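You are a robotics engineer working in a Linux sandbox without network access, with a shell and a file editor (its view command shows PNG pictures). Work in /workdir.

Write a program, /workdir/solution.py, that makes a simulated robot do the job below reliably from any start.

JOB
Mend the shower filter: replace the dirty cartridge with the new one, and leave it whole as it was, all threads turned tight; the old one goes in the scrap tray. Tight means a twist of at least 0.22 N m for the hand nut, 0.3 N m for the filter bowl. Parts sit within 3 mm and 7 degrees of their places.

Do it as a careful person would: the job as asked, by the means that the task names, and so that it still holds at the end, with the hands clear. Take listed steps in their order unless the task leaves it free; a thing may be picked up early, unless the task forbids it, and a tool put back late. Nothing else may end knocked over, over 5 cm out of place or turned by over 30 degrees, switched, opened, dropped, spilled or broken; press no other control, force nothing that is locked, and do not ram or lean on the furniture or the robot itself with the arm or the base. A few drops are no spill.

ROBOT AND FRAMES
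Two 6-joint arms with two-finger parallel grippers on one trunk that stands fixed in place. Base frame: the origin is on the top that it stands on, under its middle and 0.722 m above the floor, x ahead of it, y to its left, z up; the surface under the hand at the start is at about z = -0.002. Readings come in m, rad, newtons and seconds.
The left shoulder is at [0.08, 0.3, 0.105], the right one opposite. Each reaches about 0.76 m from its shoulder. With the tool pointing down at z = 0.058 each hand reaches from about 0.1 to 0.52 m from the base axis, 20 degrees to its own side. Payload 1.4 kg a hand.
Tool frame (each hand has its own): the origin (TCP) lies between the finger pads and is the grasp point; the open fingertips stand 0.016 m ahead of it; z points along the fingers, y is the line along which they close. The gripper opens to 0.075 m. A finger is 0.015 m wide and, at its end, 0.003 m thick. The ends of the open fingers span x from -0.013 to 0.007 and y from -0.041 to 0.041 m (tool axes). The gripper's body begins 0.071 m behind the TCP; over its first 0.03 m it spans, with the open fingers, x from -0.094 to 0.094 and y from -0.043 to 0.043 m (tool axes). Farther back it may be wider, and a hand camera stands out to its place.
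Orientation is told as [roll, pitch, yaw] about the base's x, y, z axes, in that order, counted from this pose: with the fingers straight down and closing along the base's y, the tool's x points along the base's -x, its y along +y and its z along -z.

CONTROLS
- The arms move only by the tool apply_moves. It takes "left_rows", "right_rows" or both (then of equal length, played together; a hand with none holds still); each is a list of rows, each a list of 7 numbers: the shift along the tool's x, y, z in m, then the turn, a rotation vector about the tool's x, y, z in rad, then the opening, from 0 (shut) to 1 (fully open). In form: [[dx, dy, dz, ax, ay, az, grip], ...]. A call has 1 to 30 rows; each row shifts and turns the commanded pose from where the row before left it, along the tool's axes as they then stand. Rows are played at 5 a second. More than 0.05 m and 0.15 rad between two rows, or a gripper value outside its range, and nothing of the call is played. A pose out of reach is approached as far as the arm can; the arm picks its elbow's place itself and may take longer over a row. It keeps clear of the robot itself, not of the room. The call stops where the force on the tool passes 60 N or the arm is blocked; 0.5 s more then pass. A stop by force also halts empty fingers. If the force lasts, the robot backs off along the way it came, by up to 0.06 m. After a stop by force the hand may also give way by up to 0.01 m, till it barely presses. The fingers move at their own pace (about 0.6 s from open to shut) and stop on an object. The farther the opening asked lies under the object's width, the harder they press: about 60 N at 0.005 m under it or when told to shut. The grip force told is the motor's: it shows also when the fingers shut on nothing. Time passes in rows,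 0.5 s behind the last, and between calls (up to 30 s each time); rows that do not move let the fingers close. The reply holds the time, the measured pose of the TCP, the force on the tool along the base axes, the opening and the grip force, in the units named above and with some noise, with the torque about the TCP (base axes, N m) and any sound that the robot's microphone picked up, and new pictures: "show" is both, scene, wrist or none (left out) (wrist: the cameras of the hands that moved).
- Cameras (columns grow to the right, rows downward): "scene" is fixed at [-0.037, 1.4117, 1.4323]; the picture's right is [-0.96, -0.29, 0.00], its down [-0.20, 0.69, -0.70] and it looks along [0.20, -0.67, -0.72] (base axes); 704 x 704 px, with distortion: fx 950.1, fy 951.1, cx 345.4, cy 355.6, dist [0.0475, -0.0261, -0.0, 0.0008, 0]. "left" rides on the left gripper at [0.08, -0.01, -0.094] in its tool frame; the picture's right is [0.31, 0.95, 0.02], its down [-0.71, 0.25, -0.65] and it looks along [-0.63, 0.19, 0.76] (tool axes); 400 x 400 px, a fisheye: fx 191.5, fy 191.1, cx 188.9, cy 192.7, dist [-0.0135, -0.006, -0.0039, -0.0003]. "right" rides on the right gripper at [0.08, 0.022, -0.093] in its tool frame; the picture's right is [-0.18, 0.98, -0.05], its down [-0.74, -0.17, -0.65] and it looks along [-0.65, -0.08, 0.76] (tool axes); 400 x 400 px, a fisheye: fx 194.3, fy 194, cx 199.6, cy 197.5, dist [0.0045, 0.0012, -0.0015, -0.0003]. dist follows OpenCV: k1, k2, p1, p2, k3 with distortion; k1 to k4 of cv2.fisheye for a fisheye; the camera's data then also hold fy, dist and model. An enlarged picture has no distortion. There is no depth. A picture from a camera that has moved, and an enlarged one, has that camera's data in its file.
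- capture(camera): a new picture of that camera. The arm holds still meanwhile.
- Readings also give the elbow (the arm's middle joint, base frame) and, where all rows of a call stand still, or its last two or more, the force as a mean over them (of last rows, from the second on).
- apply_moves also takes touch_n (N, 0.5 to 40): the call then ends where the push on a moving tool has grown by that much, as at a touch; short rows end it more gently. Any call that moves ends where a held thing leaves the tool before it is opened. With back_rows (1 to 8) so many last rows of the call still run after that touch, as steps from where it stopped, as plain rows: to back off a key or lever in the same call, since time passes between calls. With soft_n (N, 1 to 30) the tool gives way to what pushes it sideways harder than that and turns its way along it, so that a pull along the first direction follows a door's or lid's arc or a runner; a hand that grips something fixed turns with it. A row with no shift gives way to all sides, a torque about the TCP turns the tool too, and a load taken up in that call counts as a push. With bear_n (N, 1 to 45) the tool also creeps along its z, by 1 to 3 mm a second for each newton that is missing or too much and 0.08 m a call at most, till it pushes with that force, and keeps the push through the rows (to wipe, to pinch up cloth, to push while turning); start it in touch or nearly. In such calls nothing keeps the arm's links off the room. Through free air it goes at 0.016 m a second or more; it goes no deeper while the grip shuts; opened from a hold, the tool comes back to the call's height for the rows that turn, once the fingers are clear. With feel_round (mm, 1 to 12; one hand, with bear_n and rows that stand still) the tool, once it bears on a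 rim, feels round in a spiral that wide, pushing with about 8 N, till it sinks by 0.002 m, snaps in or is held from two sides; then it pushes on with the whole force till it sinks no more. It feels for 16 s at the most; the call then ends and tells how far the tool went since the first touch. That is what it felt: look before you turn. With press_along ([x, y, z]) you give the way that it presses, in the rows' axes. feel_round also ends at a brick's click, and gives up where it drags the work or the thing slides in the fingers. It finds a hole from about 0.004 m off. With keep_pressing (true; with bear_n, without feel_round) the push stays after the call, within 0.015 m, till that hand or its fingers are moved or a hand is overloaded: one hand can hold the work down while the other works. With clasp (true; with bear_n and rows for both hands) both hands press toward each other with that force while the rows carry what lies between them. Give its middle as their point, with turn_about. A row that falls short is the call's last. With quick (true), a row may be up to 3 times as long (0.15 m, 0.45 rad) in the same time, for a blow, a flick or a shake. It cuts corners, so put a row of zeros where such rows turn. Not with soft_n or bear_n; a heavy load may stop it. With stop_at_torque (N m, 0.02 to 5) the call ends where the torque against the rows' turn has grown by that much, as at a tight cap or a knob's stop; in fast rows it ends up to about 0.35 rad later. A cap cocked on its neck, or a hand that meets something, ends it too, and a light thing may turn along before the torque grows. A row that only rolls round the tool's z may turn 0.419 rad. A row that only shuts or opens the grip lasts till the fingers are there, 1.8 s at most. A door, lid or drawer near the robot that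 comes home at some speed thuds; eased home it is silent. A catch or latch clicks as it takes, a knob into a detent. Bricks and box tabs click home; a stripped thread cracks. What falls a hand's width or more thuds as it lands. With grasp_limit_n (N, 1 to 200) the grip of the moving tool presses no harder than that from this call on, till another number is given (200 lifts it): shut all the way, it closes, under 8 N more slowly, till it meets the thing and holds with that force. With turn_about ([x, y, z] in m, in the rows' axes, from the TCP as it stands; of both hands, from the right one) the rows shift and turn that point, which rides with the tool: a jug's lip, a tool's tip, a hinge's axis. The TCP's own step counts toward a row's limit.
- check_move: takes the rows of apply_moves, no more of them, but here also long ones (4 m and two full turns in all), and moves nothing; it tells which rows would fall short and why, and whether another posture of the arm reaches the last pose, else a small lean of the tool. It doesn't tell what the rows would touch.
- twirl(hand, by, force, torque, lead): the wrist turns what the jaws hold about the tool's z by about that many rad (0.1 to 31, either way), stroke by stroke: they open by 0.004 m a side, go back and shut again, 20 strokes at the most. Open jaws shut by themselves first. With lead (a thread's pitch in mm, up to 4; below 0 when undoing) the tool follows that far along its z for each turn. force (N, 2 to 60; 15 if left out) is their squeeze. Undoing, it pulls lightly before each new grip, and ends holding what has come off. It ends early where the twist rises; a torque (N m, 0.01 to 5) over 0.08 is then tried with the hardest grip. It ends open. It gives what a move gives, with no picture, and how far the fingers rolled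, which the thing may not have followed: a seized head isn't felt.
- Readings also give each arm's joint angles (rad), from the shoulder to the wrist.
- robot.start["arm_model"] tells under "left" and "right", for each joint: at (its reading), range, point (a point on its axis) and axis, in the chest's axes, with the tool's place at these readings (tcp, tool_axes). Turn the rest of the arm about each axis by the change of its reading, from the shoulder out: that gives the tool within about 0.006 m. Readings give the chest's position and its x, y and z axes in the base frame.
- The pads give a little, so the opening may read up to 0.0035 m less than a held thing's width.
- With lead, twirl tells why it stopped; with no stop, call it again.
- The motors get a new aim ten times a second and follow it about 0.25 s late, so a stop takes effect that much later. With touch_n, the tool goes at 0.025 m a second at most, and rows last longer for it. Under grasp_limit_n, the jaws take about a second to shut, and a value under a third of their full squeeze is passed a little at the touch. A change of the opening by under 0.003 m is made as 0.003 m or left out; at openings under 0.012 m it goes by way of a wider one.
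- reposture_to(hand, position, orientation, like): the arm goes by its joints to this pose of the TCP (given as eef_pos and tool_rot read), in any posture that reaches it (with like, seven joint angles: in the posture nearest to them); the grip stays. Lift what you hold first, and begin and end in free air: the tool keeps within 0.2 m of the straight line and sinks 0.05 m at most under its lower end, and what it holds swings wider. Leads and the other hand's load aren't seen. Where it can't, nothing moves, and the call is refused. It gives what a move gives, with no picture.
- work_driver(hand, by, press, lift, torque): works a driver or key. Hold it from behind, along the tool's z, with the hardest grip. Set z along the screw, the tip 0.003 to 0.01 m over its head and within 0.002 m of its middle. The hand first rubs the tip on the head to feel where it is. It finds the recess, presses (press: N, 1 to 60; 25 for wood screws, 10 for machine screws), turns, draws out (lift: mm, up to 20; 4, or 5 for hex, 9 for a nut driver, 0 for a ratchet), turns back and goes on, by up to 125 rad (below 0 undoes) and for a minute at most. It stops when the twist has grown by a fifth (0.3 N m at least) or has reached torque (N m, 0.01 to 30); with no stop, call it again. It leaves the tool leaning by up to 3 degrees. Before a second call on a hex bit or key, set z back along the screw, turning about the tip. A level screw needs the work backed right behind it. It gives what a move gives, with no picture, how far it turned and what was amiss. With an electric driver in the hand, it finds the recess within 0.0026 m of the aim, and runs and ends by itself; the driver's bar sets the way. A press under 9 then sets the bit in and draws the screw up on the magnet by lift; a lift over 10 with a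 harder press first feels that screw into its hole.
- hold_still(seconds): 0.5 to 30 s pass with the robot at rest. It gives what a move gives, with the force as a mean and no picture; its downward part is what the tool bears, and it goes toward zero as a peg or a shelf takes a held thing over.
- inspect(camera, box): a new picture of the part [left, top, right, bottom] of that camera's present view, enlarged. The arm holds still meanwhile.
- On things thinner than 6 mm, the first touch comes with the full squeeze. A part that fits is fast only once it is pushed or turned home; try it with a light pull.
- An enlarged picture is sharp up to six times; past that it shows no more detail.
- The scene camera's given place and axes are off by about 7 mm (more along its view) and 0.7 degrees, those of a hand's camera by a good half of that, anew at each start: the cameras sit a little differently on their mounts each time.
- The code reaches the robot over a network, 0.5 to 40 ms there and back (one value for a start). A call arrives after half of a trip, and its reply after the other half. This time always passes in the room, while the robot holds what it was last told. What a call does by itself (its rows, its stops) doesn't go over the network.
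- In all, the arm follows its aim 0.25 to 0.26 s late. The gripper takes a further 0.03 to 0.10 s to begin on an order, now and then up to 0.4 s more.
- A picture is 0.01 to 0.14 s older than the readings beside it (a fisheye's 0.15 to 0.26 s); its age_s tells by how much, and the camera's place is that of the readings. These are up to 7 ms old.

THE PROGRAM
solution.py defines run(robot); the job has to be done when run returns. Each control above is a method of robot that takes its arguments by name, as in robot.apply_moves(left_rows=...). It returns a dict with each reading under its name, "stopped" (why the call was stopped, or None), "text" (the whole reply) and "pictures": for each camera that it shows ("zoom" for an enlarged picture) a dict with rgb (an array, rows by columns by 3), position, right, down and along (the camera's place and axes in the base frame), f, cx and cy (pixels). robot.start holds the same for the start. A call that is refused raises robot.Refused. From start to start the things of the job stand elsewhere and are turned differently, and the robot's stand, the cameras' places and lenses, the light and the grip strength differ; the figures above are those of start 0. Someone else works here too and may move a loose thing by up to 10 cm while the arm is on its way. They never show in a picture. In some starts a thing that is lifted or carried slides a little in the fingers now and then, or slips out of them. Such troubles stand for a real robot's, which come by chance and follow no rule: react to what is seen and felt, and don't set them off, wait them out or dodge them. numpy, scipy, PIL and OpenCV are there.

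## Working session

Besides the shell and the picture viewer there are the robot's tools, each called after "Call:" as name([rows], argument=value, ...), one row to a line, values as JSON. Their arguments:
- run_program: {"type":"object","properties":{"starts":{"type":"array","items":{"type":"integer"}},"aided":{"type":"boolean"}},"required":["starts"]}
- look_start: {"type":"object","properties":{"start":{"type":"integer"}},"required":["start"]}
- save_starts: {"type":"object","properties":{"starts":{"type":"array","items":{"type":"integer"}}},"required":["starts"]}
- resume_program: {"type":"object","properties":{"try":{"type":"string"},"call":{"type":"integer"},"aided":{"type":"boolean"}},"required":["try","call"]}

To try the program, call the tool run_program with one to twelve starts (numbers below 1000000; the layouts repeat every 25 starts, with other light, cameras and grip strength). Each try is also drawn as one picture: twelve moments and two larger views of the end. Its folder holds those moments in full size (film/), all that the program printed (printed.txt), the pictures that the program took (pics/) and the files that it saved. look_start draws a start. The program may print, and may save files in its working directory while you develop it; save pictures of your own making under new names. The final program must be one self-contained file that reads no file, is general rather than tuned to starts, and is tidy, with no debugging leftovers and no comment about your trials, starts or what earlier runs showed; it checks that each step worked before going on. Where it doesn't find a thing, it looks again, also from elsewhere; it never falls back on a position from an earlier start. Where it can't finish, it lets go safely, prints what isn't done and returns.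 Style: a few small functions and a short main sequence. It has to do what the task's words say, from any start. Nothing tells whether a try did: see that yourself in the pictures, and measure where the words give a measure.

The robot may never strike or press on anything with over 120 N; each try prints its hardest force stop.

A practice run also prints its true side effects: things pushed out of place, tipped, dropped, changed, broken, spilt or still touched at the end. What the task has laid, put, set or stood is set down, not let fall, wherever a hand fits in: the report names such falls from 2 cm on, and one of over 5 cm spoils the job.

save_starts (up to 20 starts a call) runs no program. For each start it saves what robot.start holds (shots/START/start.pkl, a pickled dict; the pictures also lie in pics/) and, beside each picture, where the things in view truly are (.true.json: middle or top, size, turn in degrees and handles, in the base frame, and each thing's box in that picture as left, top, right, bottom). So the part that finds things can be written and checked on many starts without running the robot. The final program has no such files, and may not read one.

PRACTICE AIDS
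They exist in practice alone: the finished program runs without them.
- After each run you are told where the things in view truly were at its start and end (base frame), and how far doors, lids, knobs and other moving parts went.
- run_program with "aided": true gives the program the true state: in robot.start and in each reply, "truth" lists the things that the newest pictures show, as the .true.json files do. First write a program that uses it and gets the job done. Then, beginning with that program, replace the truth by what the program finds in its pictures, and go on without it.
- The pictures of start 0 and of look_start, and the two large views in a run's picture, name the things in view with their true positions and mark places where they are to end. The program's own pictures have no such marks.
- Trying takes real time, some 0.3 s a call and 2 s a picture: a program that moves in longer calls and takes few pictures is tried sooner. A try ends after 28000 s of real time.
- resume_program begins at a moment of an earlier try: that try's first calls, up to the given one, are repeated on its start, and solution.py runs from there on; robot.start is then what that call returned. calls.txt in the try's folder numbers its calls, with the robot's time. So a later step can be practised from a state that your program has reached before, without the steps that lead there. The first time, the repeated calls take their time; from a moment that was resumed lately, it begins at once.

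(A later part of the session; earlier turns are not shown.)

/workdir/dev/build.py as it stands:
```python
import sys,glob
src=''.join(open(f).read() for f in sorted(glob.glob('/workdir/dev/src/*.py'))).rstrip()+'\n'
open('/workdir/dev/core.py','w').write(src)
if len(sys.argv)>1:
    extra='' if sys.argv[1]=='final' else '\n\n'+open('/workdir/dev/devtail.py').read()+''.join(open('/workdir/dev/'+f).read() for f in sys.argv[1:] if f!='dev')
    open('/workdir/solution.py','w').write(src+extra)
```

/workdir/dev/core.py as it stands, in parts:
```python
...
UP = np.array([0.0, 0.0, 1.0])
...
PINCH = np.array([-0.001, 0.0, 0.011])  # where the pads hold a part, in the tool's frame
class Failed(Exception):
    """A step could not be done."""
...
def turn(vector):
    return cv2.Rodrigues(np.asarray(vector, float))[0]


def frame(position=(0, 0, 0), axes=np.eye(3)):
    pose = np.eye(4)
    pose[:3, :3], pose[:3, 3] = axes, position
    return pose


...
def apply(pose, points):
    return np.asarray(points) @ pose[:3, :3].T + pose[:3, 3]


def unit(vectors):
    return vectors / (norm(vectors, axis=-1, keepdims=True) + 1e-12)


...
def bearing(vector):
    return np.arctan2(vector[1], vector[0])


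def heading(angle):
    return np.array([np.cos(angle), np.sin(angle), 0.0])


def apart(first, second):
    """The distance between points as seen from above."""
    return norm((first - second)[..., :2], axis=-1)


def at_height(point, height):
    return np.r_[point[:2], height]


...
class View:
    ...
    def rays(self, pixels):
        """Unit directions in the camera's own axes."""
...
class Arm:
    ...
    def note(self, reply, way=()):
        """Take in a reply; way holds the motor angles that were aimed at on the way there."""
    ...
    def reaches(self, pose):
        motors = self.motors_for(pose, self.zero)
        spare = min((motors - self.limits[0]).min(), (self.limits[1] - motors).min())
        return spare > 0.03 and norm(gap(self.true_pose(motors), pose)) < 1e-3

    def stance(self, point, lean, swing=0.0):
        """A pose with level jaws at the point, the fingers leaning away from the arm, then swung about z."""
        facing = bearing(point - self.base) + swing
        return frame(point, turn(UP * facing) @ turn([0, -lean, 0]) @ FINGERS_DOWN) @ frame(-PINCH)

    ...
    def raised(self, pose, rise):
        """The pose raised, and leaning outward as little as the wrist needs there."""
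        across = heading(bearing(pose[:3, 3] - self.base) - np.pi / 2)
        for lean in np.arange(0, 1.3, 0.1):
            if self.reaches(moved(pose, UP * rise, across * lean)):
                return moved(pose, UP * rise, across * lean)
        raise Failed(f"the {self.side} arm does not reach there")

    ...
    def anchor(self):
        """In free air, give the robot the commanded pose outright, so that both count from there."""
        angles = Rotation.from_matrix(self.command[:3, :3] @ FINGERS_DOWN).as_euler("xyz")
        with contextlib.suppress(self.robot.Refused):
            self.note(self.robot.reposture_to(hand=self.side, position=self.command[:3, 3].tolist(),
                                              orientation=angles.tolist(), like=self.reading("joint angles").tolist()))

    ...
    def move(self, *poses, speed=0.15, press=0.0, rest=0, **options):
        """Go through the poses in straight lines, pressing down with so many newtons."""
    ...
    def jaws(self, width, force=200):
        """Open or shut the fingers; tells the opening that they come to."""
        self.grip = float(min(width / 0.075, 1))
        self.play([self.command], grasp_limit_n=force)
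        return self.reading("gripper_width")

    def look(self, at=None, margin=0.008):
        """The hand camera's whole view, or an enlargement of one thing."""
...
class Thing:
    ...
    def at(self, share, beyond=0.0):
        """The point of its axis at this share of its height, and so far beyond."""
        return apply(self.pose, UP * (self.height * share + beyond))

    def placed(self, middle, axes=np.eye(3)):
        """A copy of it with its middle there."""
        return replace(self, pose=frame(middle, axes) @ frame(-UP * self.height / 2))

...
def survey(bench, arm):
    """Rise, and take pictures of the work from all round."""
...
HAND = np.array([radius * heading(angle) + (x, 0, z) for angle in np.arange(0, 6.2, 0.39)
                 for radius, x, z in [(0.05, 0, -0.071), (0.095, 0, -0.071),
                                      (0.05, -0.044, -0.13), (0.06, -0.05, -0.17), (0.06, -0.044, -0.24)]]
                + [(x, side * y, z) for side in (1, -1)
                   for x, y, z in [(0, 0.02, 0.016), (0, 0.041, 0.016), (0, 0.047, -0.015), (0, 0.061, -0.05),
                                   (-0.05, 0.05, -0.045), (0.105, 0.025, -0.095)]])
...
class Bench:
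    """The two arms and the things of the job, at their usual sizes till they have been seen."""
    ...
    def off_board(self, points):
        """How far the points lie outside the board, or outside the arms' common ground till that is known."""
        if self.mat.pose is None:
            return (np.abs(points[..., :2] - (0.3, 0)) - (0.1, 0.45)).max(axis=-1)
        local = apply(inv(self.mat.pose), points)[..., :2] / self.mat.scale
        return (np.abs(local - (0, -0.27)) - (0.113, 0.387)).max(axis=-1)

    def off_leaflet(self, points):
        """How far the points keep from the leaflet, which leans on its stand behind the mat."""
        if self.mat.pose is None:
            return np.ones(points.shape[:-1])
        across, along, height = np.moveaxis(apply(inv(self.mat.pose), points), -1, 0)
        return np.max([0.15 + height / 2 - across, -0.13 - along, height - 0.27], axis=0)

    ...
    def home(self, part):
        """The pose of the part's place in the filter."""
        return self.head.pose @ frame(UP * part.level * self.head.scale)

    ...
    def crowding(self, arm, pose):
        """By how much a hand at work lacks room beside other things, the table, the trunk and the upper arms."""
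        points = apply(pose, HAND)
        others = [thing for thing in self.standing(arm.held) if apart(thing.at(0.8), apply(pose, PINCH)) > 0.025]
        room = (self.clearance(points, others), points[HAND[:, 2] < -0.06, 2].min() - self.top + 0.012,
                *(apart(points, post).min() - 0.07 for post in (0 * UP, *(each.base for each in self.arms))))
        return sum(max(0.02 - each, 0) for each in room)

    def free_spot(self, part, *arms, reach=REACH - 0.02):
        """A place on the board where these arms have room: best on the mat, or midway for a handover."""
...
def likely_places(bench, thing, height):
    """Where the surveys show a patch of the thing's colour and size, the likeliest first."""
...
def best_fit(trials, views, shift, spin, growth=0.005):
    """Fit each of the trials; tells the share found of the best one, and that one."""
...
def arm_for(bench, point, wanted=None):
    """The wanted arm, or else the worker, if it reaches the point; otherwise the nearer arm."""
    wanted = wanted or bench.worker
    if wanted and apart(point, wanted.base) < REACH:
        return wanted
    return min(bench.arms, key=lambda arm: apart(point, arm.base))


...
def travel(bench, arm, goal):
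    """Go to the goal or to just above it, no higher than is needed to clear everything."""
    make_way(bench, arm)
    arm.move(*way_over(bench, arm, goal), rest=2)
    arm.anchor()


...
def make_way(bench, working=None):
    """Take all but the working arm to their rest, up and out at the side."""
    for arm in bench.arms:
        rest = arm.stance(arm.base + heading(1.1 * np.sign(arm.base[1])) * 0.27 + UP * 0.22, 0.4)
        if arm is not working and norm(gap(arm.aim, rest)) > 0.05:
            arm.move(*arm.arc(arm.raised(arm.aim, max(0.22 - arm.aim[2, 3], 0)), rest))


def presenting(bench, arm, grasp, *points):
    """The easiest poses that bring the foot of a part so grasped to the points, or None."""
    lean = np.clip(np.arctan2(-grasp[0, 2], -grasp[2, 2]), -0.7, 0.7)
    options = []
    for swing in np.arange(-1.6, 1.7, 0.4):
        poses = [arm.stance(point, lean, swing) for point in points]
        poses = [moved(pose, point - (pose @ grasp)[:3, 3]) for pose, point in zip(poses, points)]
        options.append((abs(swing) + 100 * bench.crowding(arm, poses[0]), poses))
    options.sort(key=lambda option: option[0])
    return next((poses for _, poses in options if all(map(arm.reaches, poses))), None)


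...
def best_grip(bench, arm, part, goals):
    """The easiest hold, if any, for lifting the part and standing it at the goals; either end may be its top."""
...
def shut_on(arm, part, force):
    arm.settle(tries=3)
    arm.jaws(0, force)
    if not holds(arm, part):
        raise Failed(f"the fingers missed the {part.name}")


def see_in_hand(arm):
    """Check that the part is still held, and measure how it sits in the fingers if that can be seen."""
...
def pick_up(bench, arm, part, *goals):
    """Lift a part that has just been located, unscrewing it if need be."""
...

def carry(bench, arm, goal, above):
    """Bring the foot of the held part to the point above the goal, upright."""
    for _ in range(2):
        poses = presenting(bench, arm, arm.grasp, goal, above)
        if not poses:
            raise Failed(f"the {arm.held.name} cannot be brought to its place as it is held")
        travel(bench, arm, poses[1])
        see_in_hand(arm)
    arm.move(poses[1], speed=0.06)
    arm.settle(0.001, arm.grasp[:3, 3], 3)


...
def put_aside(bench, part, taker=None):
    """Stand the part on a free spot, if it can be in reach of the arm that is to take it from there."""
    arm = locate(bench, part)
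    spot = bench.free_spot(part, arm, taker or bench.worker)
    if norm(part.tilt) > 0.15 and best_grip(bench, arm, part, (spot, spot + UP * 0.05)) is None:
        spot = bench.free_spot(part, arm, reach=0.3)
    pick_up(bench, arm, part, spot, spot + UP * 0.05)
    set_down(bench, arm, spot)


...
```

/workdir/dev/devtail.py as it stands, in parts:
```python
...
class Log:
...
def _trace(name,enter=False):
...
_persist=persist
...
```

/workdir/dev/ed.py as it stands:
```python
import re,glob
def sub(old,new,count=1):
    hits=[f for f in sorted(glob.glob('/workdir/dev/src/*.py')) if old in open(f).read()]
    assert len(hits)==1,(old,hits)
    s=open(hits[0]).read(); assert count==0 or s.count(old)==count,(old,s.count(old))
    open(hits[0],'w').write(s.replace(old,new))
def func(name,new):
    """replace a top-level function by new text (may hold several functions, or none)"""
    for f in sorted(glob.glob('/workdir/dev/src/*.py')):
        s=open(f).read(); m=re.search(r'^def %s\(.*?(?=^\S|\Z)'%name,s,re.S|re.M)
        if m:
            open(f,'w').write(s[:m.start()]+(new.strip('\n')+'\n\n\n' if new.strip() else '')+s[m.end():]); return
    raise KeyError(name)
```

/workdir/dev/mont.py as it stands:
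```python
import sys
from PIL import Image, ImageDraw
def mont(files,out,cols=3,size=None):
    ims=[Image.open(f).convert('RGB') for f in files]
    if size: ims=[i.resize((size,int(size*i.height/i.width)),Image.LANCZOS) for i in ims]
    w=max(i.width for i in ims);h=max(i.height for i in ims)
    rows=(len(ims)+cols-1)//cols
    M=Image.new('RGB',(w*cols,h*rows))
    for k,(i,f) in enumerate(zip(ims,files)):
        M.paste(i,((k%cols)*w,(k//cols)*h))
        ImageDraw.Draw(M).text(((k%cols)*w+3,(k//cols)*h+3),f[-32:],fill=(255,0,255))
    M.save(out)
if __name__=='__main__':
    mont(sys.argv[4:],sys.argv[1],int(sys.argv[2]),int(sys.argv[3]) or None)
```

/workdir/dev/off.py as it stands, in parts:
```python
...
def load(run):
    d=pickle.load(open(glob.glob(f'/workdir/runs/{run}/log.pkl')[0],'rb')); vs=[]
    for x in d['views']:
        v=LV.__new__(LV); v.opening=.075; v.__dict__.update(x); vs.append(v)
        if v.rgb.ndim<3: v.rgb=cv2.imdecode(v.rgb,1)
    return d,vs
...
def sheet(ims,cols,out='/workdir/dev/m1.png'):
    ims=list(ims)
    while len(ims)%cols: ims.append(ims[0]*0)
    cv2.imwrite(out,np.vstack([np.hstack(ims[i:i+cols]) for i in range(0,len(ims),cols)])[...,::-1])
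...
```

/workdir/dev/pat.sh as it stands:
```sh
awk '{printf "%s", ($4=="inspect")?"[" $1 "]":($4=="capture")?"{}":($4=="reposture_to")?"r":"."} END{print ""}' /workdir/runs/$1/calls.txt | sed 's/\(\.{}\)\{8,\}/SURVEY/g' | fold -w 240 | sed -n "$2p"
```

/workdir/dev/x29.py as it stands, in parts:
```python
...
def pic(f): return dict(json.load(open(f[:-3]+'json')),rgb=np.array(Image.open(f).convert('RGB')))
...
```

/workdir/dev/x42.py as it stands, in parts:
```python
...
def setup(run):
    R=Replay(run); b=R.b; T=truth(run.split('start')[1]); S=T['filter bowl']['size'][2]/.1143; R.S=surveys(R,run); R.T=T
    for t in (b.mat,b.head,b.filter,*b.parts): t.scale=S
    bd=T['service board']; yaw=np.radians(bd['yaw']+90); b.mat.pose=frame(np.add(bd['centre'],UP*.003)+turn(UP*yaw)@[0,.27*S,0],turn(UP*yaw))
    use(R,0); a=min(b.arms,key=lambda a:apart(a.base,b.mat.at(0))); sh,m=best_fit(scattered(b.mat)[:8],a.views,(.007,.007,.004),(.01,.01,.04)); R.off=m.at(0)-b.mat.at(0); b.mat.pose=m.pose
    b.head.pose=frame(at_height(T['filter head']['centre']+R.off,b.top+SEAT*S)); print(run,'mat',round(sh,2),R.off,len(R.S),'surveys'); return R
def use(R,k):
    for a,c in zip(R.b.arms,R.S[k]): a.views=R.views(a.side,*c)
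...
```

```bash
cd /workdir/dev
bash pat.sh 060_start619 6,8; grep -l -i "bowl" e*.py
```

```text
r[758].r[761].r[764].r[767]......[774].r[777].r[780].....[786]................r[804].r[807].r[810].r[813].r[816].r[819].r[822].r[825].r[828].r[831]......[838].r[841].r[844]........[853].................r[872].r[875].r[878].r[881].r[884].r[8
87].r[890].r[893].r[896].r[899]......[906].r[909].r[912]...........[924]......[931].[933].....[939].[941].......[949].[951].....[957].[959]......[966].[968].....[974].[976].......[984].[986]........[995].[997].....[1003].[1005]......[1012].
[1014].......[1022].[1024]........[1033].[1035]........[1044].[1046].....[1052].[1054]......[1061].[1063].....[1069].[1071].......................r[1096].r[1099].r[1102].r[1105].r[1108].r[1111].r[1114].r[1117].r[1120].r[1123]....[1128].....
e1.py
e11.py
e13.py
e14.py
e17.py
e19.py
e2.py
e4.py
e5.py
```

Call:
save_starts(starts=[619])

```text
shots/619: start.pkl, pics/000_scene.true.json, pics/000_right.true.json, pics/000_left.true.json
```

View /workdir/runs/060_start619/film.png

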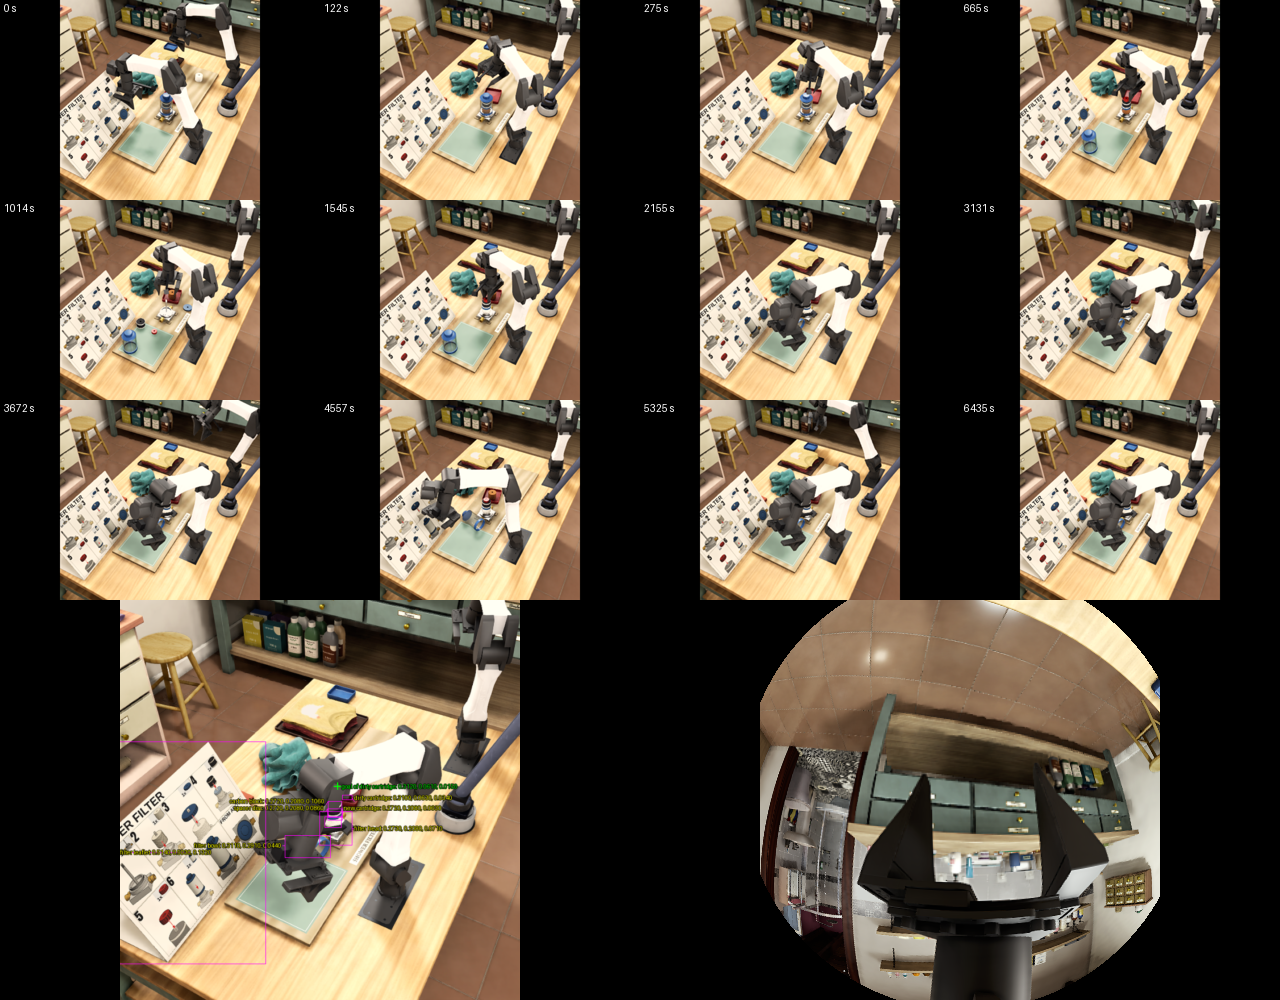

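```bash
cd /workdir/dev; bash pat.sh 060_start619 9,9; cat > x47.py <<'E'
from x42 import *
R=setup('060_start619'); b=R.b; use(R,1)
def centre(V):
    A=0;B=0
    for v in V:
        d=v.pose[:3,:3]@v.rays(np.ones(2)*len(v.rgb)/2); M=np.eye(3)-np.outer(d,d); A=A+M; B=B+M@v.pose[:3,3]
    return np.linalg.solve(A,B)
if __name__=='__main__':
    for h in (.87*b.bowl.height,b.bowl.radius): print((likely_places(b,b.bowl,b.top+h)[:,:2]*1000).round().astype(int).tolist())
    z=[c for c,f in R.P.items() if 'zoom' in f and c>R.S[1][1][-1]][:24]; print(z[::3])
    ims=[pic(R.P[c])['rgb'] for c in [R.S[1][1][3],R.S[1][1][13]]+[c for c in R.P if 1128<=c<R.S[1][0][0]][:2]+z[2::3]]
    sheet([cv2.resize(i,(330,330)) for i in ims],4,'/tmp/m.png')
E
python3 x47.py; cat e13.py | head -30
```

```text
r[1135].r[1138].r[1141].r[1144].r[1147].r[1150]..rSURVEY...rSURVEY.r[1232].r[1235].r[1238]....r[1244].r[1247].r[1250]...r[1255].r[1258].r[1261]...r[1266].r[1269].r[1272]...r[1277].r[1280].r[1283].r[1286].r[1289].r[1292]...r[1297].r[1300].r[
True
060_start619 mat 0.64 [ 0.0027 -0.0028 -0.0033] 11 surveys
[[468, 56], [444, -40], [464, 432], [400, 340], [240, 144], [248, 316]]
[[272, 316], [536, -404], [364, 280], [452, 28], [472, -56], [536, 4]]
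[1232, 1244, 1255, 1266, 1277, 1286, 1297, 1309]
def breakaway(bench, part):
    arm=bench.worker; locate(bench,part)
    lean,span=widest_stroke(arm,part.at(1,-part.pinch))
    take_hold(arm,part,lean,-0.5,200); T=[]; p0=arm.pose
    for sw in np.r_[np.arange(-.495,-.33,.005),np.arange(-.3,.2,.05)]:
        swing_to(arm,part,sw); T.append(f"{gap(p0,arm.pose)[5]*1e3:.0f}:{-arm.reading('ft_torque')[2]}")
    print('BREAKAWAY',part.name,part.twist,*T); arm.move(arm.aim)
@dev
def run(robot):
    b=restore('024_start143/install_filter')
    install(b,b.bowl)
    for tw in (.9,1.3):
        breakaway(b,b.bowl); b.bowl.twist=tw; screw_tight(b.worker,b.bowl); let_go(b.worker)
    breakaway(b,b.bowl); let_go(b.worker)
    make_way(b)
```

View /tmp/m.png

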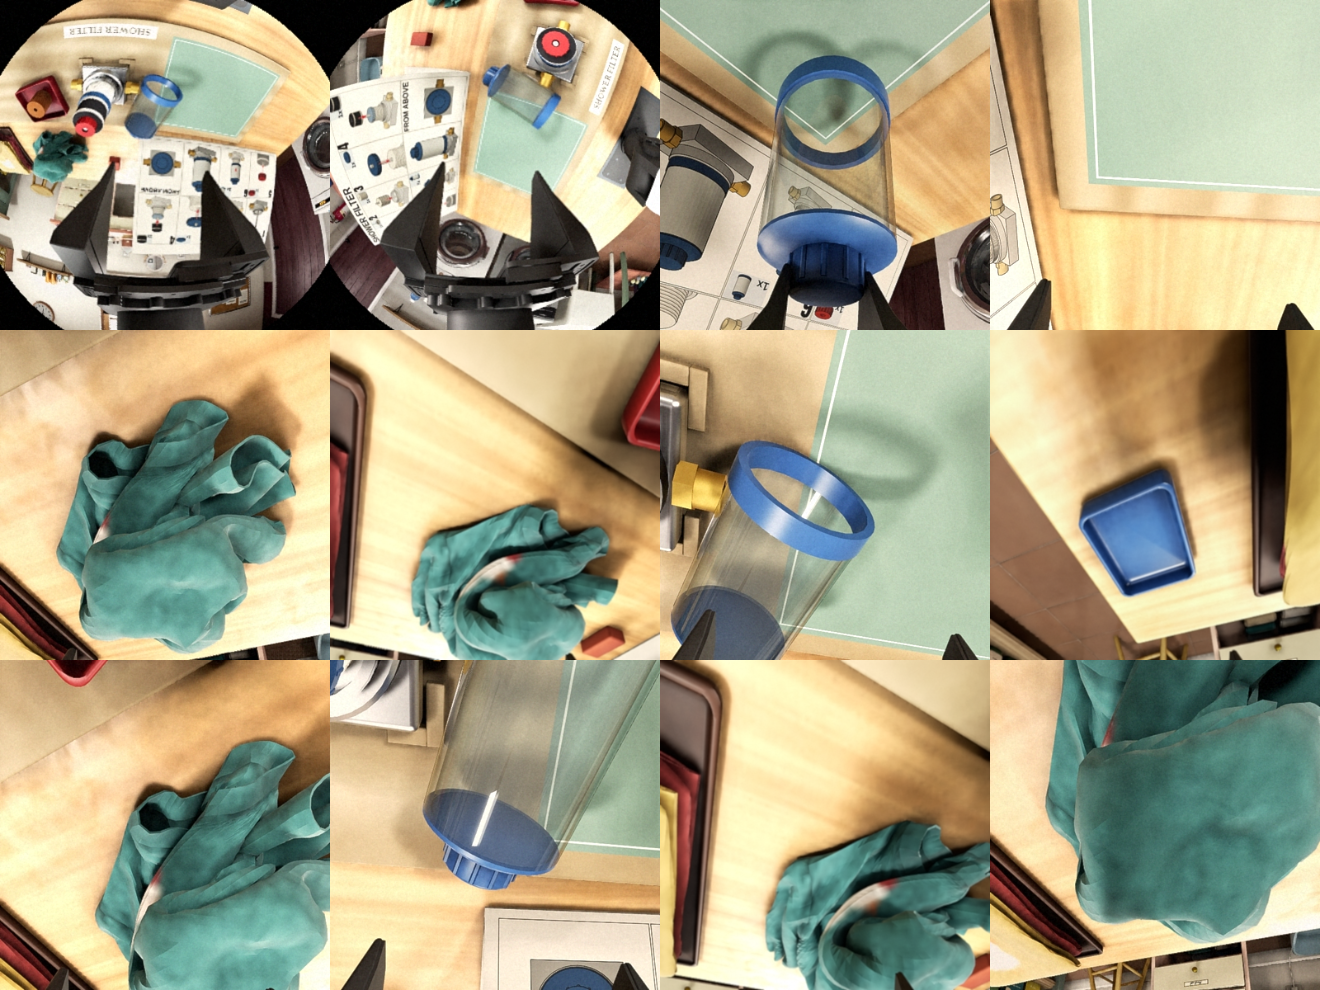

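```bash
cd /workdir/dev; cp -r src src_v8; cat > p28.py <<'E'
from ed import *
func('guesses','''
def bowl_guesses(bench, bowl):
    """The bowl's wall is clear: standing, it shows by its cap, and lying, by its two ends."""
    for cap in likely_places(bench, bowl, bench.top + 0.87 * bowl.height)[:2]:
        yield replace(bowl, pose=frame(at_height(cap, bench.top)))
    for rim, cap in itertools.permutations(likely_places(bench, bowl, bench.top + bowl.radius), 2):
        if abs(apart(rim, cap) - 0.83 * bowl.height) < 0.02:
            yield bowl.placed(0.45 * rim + 0.55 * cap, turn(np.cross(UP, unit(cap - rim)) * np.pi / 2))


def guesses(bench, thing, height):
    """Copies of the thing where it should be or may have fallen, then where its colour shows in new pictures."""
    if thing.pose is None:
        yield from map(thing.placed, likely_places(bench, thing, height)[:3])
    else:
        yield replace(thing)
        if thing in bench.parts and bench.head.pose is not None:
            yield replace(thing, pose=bench.home(thing))
    for _ in range(2):
        for arm in bench.arms:
            arm.views = survey(bench, arm)
        if thing is bench.bowl:
            yield from bowl_guesses(bench, thing)
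        else:
            yield from map(thing.placed, likely_places(bench, thing, height))
''')
sub('''def carry(bench, arm, goal, above):''','''def swivel_up(bench, arm, bowl):
    """Lift the lying bowl by its knob, held so lightly that it swivels in the fingers till it hangs."""
    knob, facing = bowl.at(1, -bowl.pinch), bearing(bowl.pose[:3, 2])
    poses = [arm.stance(knob, lean, facing + about - bearing(knob - arm.base))
             for lean, about in ((0, 0), (-0.3, 0), (0.65, np.pi))]
    pose = min(filter(arm.reaches, poses), key=lambda each: bench.crowding(arm, each), default=None)
    if pose is None or bench.off_leaflet(apply(pose, HAND)).min() < 0:
        raise Failed(f"the {bowl.name} lies where it cannot be gripped")
    travel(bench, arm, pose)
    arm.jaws(bowl.width + 0.02)
    arm.move(pose, speed=0.06)
    shut_on(arm, bowl, 4)
    arm.move(arm.raised(pose, bowl.height), speed=0.04)
    arm.jaws(0, 40)
    pivot, drop = apply(arm.pose, PINCH), frame(UP * (bowl.pinch - bowl.height))
    trials = [replace(bowl, pose=frame(pivot, turn(bowl.tilt * share)) @ drop) for share in np.arange(0, 0.6, 0.1)]
    arm.held, arm.grasp = bowl, inv(arm.pose) @ best_fit(trials, [arm.look()], 0.004, (0.08, 0.08, 0.08), 0)[1].pose
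    bowl.pose = arm.pose @ arm.grasp
    see_in_hand(arm)


def carry(bench, arm, goal, above):''')
sub('''    if norm(part.tilt) > 0.15 and best_grip(bench, arm, part, (spot, spot + UP * 0.05)) is None:
        spot = bench.free_spot(part, arm, reach=0.3)
    pick_up(bench, arm, part, spot, spot + UP * 0.05)
''','''    if part is bench.bowl and norm(part.tilt) > 1:
        swivel_up(bench, arm, part)
    else:
        if norm(part.tilt) > 0.15 and best_grip(bench, arm, part, (spot, spot + UP * 0.05)) is None:
            spot = bench.free_spot(part, arm, reach=0.3)
        pick_up(bench, arm, part, spot, spot + UP * 0.05)
''')
E
python3 p28.py; python3 build.py; cat > x48.py <<'E'
from x42 import *
R=setup('060_start619'); b=R.b; use(R,1); pickle.dump(([(a.mount,a.errors) for a in b.arms],b.mat.pose,b.head.pose,b.head.scale),open('/workdir/dev/cal619.pkl','wb'))
for p in (b.nut,b.block,b.spacer,b.new): p.pose=b.home(p)
a=b.arms[1]; print(a.limits)
for g in bowl_guesses(b,b.bowl):
    knob=g.at(1,-g.pinch); P=[a.stance(knob,l,bearing(g.pose[:3,2])+ab-bearing(knob-a.base)) for l,ab in((0,0),(-.3,0),(.65,np.pi))]
    print(g.at(.5),g.pose[:3,2],[(bool(a.reaches(p)),round(b.crowding(a,p),3),round(float(b.off_leaflet(apply(p,HAND)).min()),3)) for p in P])
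for r in(.15,.22,.3,.38,.45,.5):
    print(r,[''.join(str(i) for i,(l,ab) in enumerate(((0,0),(-.3,0),(.65,np.pi))) if a.reaches(a.stance(a.base+[r,0,.04],l,s+ab))) for s in np.arange(-3,3.1,.5)])
E
python3 x48.py; sed -n 1128,1135p ../runs/060_start619/calls.txt
cat > e20.py <<'E'
_trace('swivel_up',True)
def bench619(robot):
    now=robot.start; log=R[0]=Log(robot); log.start=pickle.load(open('/workdir/shots/619/start.pkl','rb')); b=Bench(log)
    cal,b.mat.pose,b.head.pose,S=pickle.load(open('/workdir/dev/cal619.pkl','rb'))
    for a,(m,e) in zip(b.arms,cal):
        a.mount,a.errors=m,e; a.note(now); a.slack=a.slack*0; a.note(now); a.command,a.aim=a.read_pose,a.pose; a.anchor()
    b.worker=b.arms[1]
    for t in (b.mat,b.head,*b.parts): t.scale=S
    for p in (b.nut,b.block,b.spacer,b.new): p.pose=b.home(p)
    b.bowl.pose=frame((.32,.45,b.top)); b.tray.pose=frame((.314,.058,b.top)); b.dirty.pose=b.tray.pose
    return b
def run(robot):
    b=bench619(robot); out=sys.stdout; sys.stdout=open('out.txt','w',buffering=1)
    try: put_aside(b,b.bowl); make_way(b); out.write('done')
    except Exception: traceback.print_exc(limit=-2,file=out)
E
python3 build.py e20.py
```

```text
060_start619 mat 0.64 [ 0.0027 -0.0028 -0.0033] 11 surveys
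[[-2.5831 -1.5359  0.0349 -1.5359  0.0349 -2.0595]
 [ 3.0194  2.0595  3.0543  1.5359  3.1067  2.0595]]
[0.468  0.056  0.0672] [0. 0. 1.] [(False, 0, 0.125), (False, 0, 0.125), (False, 0, 0.124)]
[ 0.444  -0.04    0.0672] [0. 0. 1.] [(False, 0, 0.222), (False, 0, 0.221), (False, 0, 0.221)]
[0.3226 0.2962 0.0421] [ 0.9312 -0.3644  0.    ] [(True, np.float64(0.022), 0.018), (True, np.float64(0.024), -0.004), (False, np.float64(0.051), -0.031)]
[0.3134 0.2998 0.0421] [-0.9312  0.3644  0.    ] [(False, np.float64(0.023), 0.128), (False, np.float64(0.044), 0.163), (True, np.float64(0.032), 0.164)]
[ 0.463  -0.0182  0.0421] [ 0.2316 -0.9728  0.    ] [(False, 0, 0.237), (False, 0, 0.273), (False, 0, 0.318)]
[0.4982 0.0148 0.0421] [ 0.9615 -0.2747  0.    ] [(False, 0, 0.179), (False, 0, 0.186), (False, 0, 0.193)]
[ 0.461  -0.0098  0.0421] [-0.2316  0.9728  0.    ] [(False, 0, 0.127), (False, 0, 0.08), (True, 0, 0.081)]
[ 0.5072 -0.023   0.0421] [0.7295 0.6839 0.    ] [(False, 0, 0.165), (False, 0, 0.122), (False, 0, 0.124)]
[0.4898 0.0172 0.0421] [-0.9615  0.2747  0.    ] [(False, 0, 0.15), (False, 0, 0.144), (True, 0, 0.138)]
[ 0.5008 -0.029   0.0421] [-0.7295 -0.6839  0.    ] [(False, 0, 0.246), (False, 0, 0.265), (False, 0, 0.291)]
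0.15 ['2', '12', '012', '01', '01', '01', '01', '01', '01', '01', '012', '12', '2']
0.22 ['2', '2', '012', '012', '01', '01', '01', '01', '01', '01', '012', '2', '2']
0.3 ['2', '2', '012', '012', '01', '01', '01', '01', '01', '012', '012', '2', '2']
0.38 ['2', '2', '012', '012', '01', '0', '0', '0', '01', '012', '012', '2', '2']
0.45 ['2', '2', '012', '01', '0', '0', '', '0', '0', '01', '012', '2', '2']
0.5 ['2', '2', '012', '', '', '', '', '', '', '', '012', '2', '2']
1128 1743.6 s inspect
1129 1746.0 s apply_moves
1130 1747.0 s apply_moves
1131 1748.1 s apply_moves
1132 1749.2 s apply_moves
1133 1752.3 s apply_moves
1134 1753.1 s reposture_to
1135 1753.1 s inspect
```

Call:
resume_program(try="060_start619", call=1134, aided=true)

```text
start 619: the program ran to its end; ended at 2090 s after 179 calls; force stops 0; side effects: filter bowl is still touched; picture: runs/062_start619/film.png
truly, at the start (base frame, m): new cartridge middle [0.238, -0.158, 0.03], turned 60.0 degrees; spacer disc middle [0.273, 0.206, 0.086], turned -89.0 degrees; carbon block middle [0.273, 0.206, 0.106], turned -89.0 degrees; filter bowl middle [0.273, 0.207, 0.105], turned 96.0 degrees; dirty cartridge middle [0.273, 0.208, 0.063], turned -92.0 degrees; scrap tray top [0.312, 0.061, 0.015], turned 103.0 degrees; filter head middle [0.273, 0.207, 0.071], turned -91.0 degrees; folded yellow t-shirt middle [0.547, -0.23, 0.035], turned 90.0 degrees; folded red t-shirt middle [0.536, -0.222, 0.014], turned 88.0 degrees; linen tray middle [0.54, -0.226, 0.005], turned 89.0 degrees; filter leaflet middle [0.514, 0.493, 0.132], turned -89.0 degrees; blue dish middle [0.561, -0.412, 0.009], turned 90.0 degrees; service board middle [0.272, 0.129, 0.008], turned -91.0 degrees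; scrap tray middle [0.312, 0.061, 0.022], turned 103.0 degrees; teal t-shirt middle [0.523, 0.031, 0.031], its own corners (two of the hem, then the upper outer ends) [[0.601, 0.04, 0.001], [0.541, 0.024, 0.001], [0.501, 0.123, 0.0], [0.587, -0.039, 0.0]], the middle of its top edge [0.444, 0.068, 0.005], 20% lying open
truly, at the end (base frame, m): new cartridge middle [0.272, 0.208, 0.063], turned 121.0 degrees; spacer disc middle [0.272, 0.208, 0.086], turned -113.0 degrees; carbon block middle [0.272, 0.208, 0.106], turned -51.0 degrees; hand nut middle [0.273, 0.208, 0.128], turned -95.0 degrees; filter bowl middle [0.273, 0.449, 0.067], turned -64.0 degrees; dirty cartridge middle [0.31, 0.063, 0.034], turned -66.0 degrees; scrap tray top [0.312, 0.061, 0.015], turned 103.0 degrees; filter leaflet middle [0.514, 0.493, 0.132], turned -89.0 degrees; filter head middle [0.273, 0.208, 0.071], turned -92.0 degrees; service board middle [0.272, 0.129, 0.008], turned -91.0 degrees; cedar block middle [0.558, 0.212, 0.01], turned 86.0 degrees; scrap tray middle [0.312, 0.061, 0.022], turned 103.0 degrees
Traceback (most recent call last):
  File "solution.py", line 1406, in g
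    r=f(*a,**k); arm=next((x for x in a if isinstance(x,Arm)),None)
  File "solution.py", line 1022, in touch_down
    raise Failed(f"there is nothing under the {arm.held.name}")
<run_path>.Failed: there is nothing under the filter bowl
```

```bash
cd /workdir/dev; tail -n 14 ../runs/062_start619/out.txt | cut -c1-170; python3 - <<'E'
import glob,os,subprocess
fs=sorted(glob.glob('/workdir/runs/062_start619/pics/*.png'),key=lambda f:int(os.path.basename(f).split('_')[0]))[-5:]
subprocess.run(['python3','mont.py','/tmp/m.png','4','330',*fs,*sorted(glob.glob('/workdir/runs/062_start619/film/*'))[-5:-2]])
E
```

```text
131    fit best1 filter bowl 0.32 at [320.8 292.7  41.5] d [-1.8 -3.5 -0.6] tilt [32.8 83.8] s1.039 err [ 9.8  1.7 -2.5] 90
131    fit best38 filter bowl 0.48 at [318.6 289.5  43.8] d [-2.2 -3.3  2.4] tilt [25.9 87.4] s1.034 err [ 7.6 -1.5 -0.2] 90
131    fit best38 filter bowl 0.49 at [318.5 289.5  44. ] d [-0.1  0.1  0.2] tilt [25.9 87.3] s1.032 err [ 7.5 -1.5  0. ] 90
131    fit best38 filter bowl 0.49 at [318.5 289.5  44.1] d [-0.   0.   0.1] tilt [25.9 87.3] s1.031 err [ 7.5 -1.5  0.1] 90
131 t2023 > swivel_up left filter bowl
136  < shut_on left filter bowl 4  z 40.7 lag [ 1.6 -0.1  2.4  4.9] w 34.5 Tz -0.01 ([0.273, 0.208, 0.071], -92.0, 0)
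139    fit best6 filter bowl 0.24 at [365.4 273.3 107.4] d [-6.3 -0.2  1.7] tilt [ 5.2 13.1] s1.031 err [ 51.4 -16.7 -50.6] 84
140    fit see_in_hand filter bowl 0.24 at [365.4 273.  107.3] d [-0.  -0.3 -0.1] tilt [ 5.1 13.6] s1.031 err [ 51.4 -17.  -50.7] 84
140    fit see_in_hand filter bowl 0.23 at [366.3 273.8 107.2] d [ 0.9  0.5 -0.2] tilt [ 6.1 12.7] s1.031 err [ 52.3 -16.2 -50.8] 84
140 t2059 > set_down left [0.328 0.474 0.006]
143    fit see_in_hand filter bowl 0.22 at [329.3 476.  135.2] d [-0.2  0.  -0.2] tilt [ 0. -0.] s1.031 err [ 58.3  27.  -36.8] 70
143    fit see_in_hand filter bowl 0.24 at [329.2 475.9 134.6] d [-0.3 -0.1 -0.7] tilt [-0.4  0.4] s1.031 err [ 58.2  26.9 -37.4] 70
146    fit see_in_hand filter bowl 0.23 at [329.4 476.2 135.3] d [-0.1  0.3 -0.1] tilt [ 0.4 -0.1] s1.031 err [ 58.4  27.2 -36.7] 69
146    fit see_in_hand filter bowl 0.22 at [329.2 477.3 135. ] d [-0.3  1.4 -0.3] tilt [1.5 0.6] s1.031 err [ 58.2  28.3 -37. ] 69
```

View /tmp/m.png

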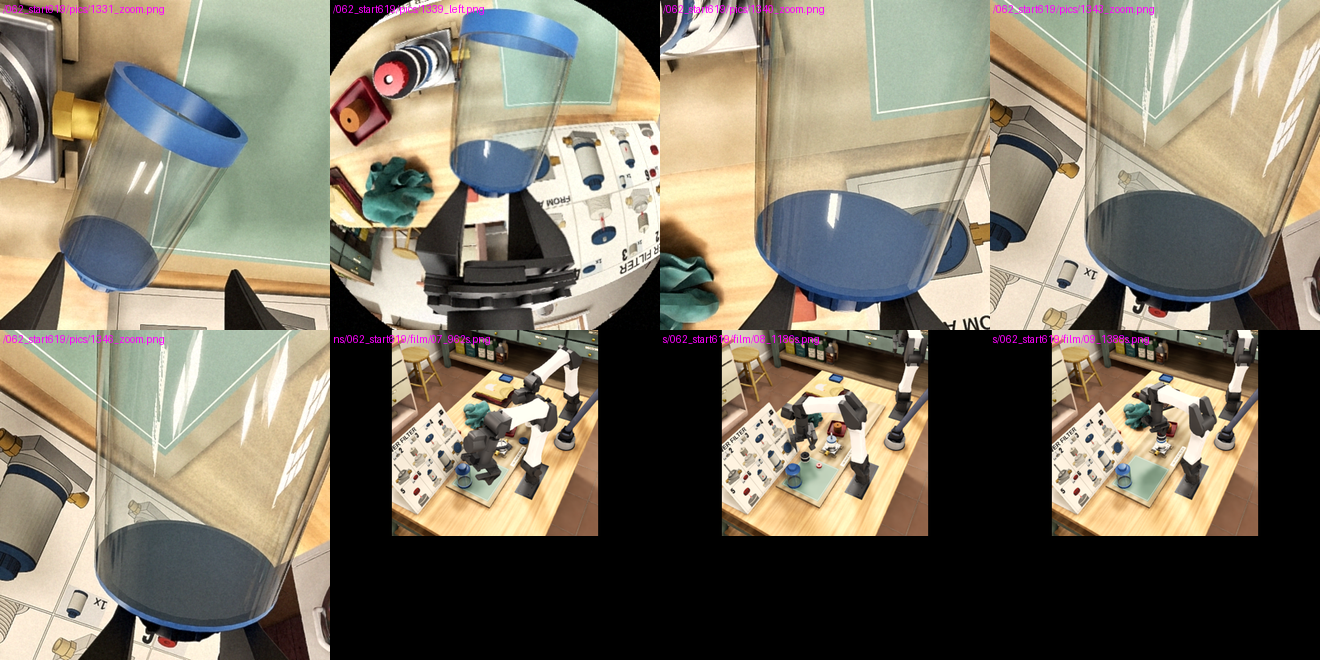

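```bash
cd /workdir/dev; rm -r src; cp -r src_v8 src; python3 - <<'E'
s=open('p28.py').read(); s=s[:s.index("sub('''def carry")]
s+='''sub("""    lean = np.clip(np.arctan2(-grasp[0, 2], -grasp[2, 2]), -0.7, 0.7)
""","""    most = 1.3 if norm(grasp[:3, 3]) > 0.08 else 0.7  # over a tall part the hand may lean farther
    lean = np.clip(np.arctan2(-grasp[0, 2], -grasp[2, 2]), -0.7, most)
""")
sub("np.arange(-1.2, 1.25, 0.1), np.arange(-3, 3.1, 0.3)","np.arange(-1.2, 1.25 if part.bore else 1.65, 0.1), np.arange(-3, 3.1, 0.3)")
'''
open('p28.py','w').write(s)
E
python3 p28.py; python3 build.py; awk 'length>120' core.py; cat > x49.py <<'E'
from x42 import *
rng=np.random.default_rng(1)
for run in sys.argv[1:]:
    R=setup(run); b=R.b; bowl=b.bowl
    for p in (b.nut,b.block,b.spacer,b.new): p.pose=b.home(p)
    b.tray.pose=frame(at_height(R.T['scrap tray']['centre'],b.top)); b.worker=min(b.arms,key=lambda a:apart(a.base,b.head.at(0))); s0=b.free_spot(bowl,b.worker); n=0
    while n<12:
        d=heading(rng.uniform(-np.pi,np.pi)); mid=at_height(s0+(b.head.at(0)-s0)*rng.uniform(0,.7)+d*.04+rng.normal(size=3)*.02,b.top+bowl.radius)
        if n==0 and '619' in run: mid,d=np.array([.3185,.2895,.044]),heading(-.288)
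        elif apart(mid,b.head.at(0))<.1 or b.off_board(mid)>-.02: continue
        n+=1; bowl.pose=bowl.placed(mid,turn(np.cross(UP,d)*np.pi/2)).pose; arm=arm_for(b,mid); spot=b.free_spot(bowl,arm,b.worker); g=best_grip(b,arm,bowl,(spot,spot+UP*.05))
        if g is None: spot=b.free_spot(bowl,arm,reach=.3); g=best_grip(b,arm,bowl,(spot,spot+UP*.05))
        head=f'r{apart(mid,arm.base):.2f} dir{bearing(d@turn(UP*bearing(mid-arm.base))):+.1f} spot r{apart(spot,arm.base):.2f}'
        if g is None: print(head,'NONE'); continue
        gr=inv(g)@bowl.pose; p=presenting(b,arm,gr,spot,spot+UP*.05)[0]; c=b.crowding(arm,g); arm.held=bowl; arm.aim=p
        print(head,f'rel{np.arctan2(-gr[0,2],-gr[2,2]):+.1f} crowd {c:.3f} {b.crowding(arm,p):.3f} swing{arm.swing:+.1f}',flush=True); arm.held=None
E
export OMP_NUM_THREADS=1 OPENBLAS_NUM_THREADS=1; timeout 400 python3 x49.py 060_start619 > /tmp/a.txt 2>&1 & timeout 400 python3 x49.py 056_start585 > /tmp/b.txt 2>&1; wait; cat /tmp/a.txt /tmp/b.txt
```

```text
        for lean, swing in itertools.product(np.arange(-1.2, 1.25 if part.bore else 1.65, 0.1), np.arange(-3, 3.1, 0.3)):
060_start619 mat 0.64 [ 0.0027 -0.0028 -0.0033] 11 surveys
r0.26 dir-0.2 spot r0.32 rel+1.5 crowd 0.011 0.000 swing-0.4
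r0.28 dir-0.5 spot r0.32 rel+1.5 crowd 0.015 0.000 swing-0.4
r0.26 dir+1.2 spot r0.32 rel+1.0 crowd 0.000 0.000 swing-0.8
r0.32 dir-0.7 spot r0.30 NONE
r0.34 dir+1.0 spot r0.32 rel+1.2 crowd 0.000 0.000 swing+0.4
r0.27 dir+1.0 spot r0.32 rel+1.1 crowd 0.000 0.000 swing-0.8
r0.22 dir-2.7 spot r0.32 rel-1.2 crowd 0.043 0.000 swing+1.8
r0.19 dir+3.0 spot r0.32 rel-1.2 crowd 0.066 0.000 swing+1.8
r0.23 dir+1.9 spot r0.32 rel+0.9 crowd 0.000 0.000 swing-0.0
r0.27 dir-0.1 spot r0.32 rel+1.6 crowd 0.006 0.000 swing-0.7
r0.31 dir+1.2 spot r0.32 rel+1.0 crowd 0.000 0.000 swing-0.0
r0.21 dir+2.1 spot r0.32 rel+0.9 crowd 0.000 0.000 swing+0.0
056_start585 mat 0.69 [-0.0012 -0.0063 -0.0016] 13 surveys
r0.40 dir+0.5 spot r0.44 rel+1.5 crowd 0.000 0.000 swing-0.0
r0.42 dir-1.3 spot r0.44 rel+1.4 crowd 0.002 0.000 swing+0.0
r0.29 dir+2.3 spot r0.33 rel+1.0 crowd 0.000 0.000 swing+0.4
r0.41 dir+0.3 spot r0.44 rel+1.6 crowd 0.000 0.020 swing-1.1
r0.36 dir+2.8 spot r0.29 rel-1.2 crowd 0.016 0.000 swing+1.8
r0.34 dir+2.2 spot r0.29 rel-1.2 crowd 0.058 0.000 swing+1.8
r0.37 dir+1.2 spot r0.44 rel+1.0 crowd 0.000 0.000 swing-0.0
r0.38 dir-0.8 spot r0.44 rel+1.3 crowd 0.018 0.000 swing+0.0
r0.44 dir+0.7 spot r0.44 rel+1.6 crowd 0.000 0.000 swing-0.0
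r0.31 dir+2.1 spot r0.44 rel+1.3 crowd 0.038 0.000 swing+1.2
r0.35 dir+0.1 spot r0.44 rel+1.6 crowd 0.000 0.020 swing-1.1
r0.45 dir+0.9 spot r0.44 rel+1.6 crowd 0.000 0.000 swing-0.0
```

```bash
cd /workdir/dev; cat > p29.py <<'E'
from ed import *
sub("-grasp[2, 2]), -0.7, most)","-grasp[2, 2]), -most, most)")
sub("np.arange(-1.2, 1.25 if part.bore else 1.65, 0.1), np.arange(-3, 3.1, 0.3)","leans, np.arange(-3, 3.1, 0.3)")
sub('''    options = []
    for axes in (part''','''    options, leans = [], np.arange(-1.2, 1.65 if part is bench.bowl else 1.25, 0.1)
    for axes in (part''')
E
python3 p29.py; python3 build.py; awk 'length>120' core.py
export OMP_NUM_THREADS=1 OPENBLAS_NUM_THREADS=1; timeout 400 python3 x49.py 060_start619 > /tmp/a.txt 2>&1 & timeout 400 python3 x49.py 056_start585 > /tmp/b.txt 2>&1; wait; cat /tmp/a.txt /tmp/b.txt | grep -E "dir.[23]|NONE"
cat >> e20.py <<'E'
def run(robot):
    b=bench619(robot); out=sys.stdout; sys.stdout=open('out.txt','w',buffering=1); TROUBLES[1]=1
    try: _persist(b,install,b.bowl); make_way(b); out.write('done')
    except BaseException: traceback.print_exc(limit=-2,file=out)
E
python3 build.py e20.py
```

```text
r0.32 dir-0.7 spot r0.30 NONE
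r0.22 dir-2.7 spot r0.32 rel+1.2 crowd 0.049 0.000 swing-0.8
r0.19 dir+3.0 spot r0.30 NONE
r0.21 dir+2.1 spot r0.32 rel+0.9 crowd 0.000 0.000 swing+0.0
r0.29 dir+2.3 spot r0.33 rel+1.0 crowd 0.000 0.000 swing+0.4
r0.36 dir+2.8 spot r0.29 NONE
r0.34 dir+2.2 spot r0.29 NONE
r0.31 dir+2.1 spot r0.44 rel+1.3 crowd 0.038 0.000 swing+1.2
```

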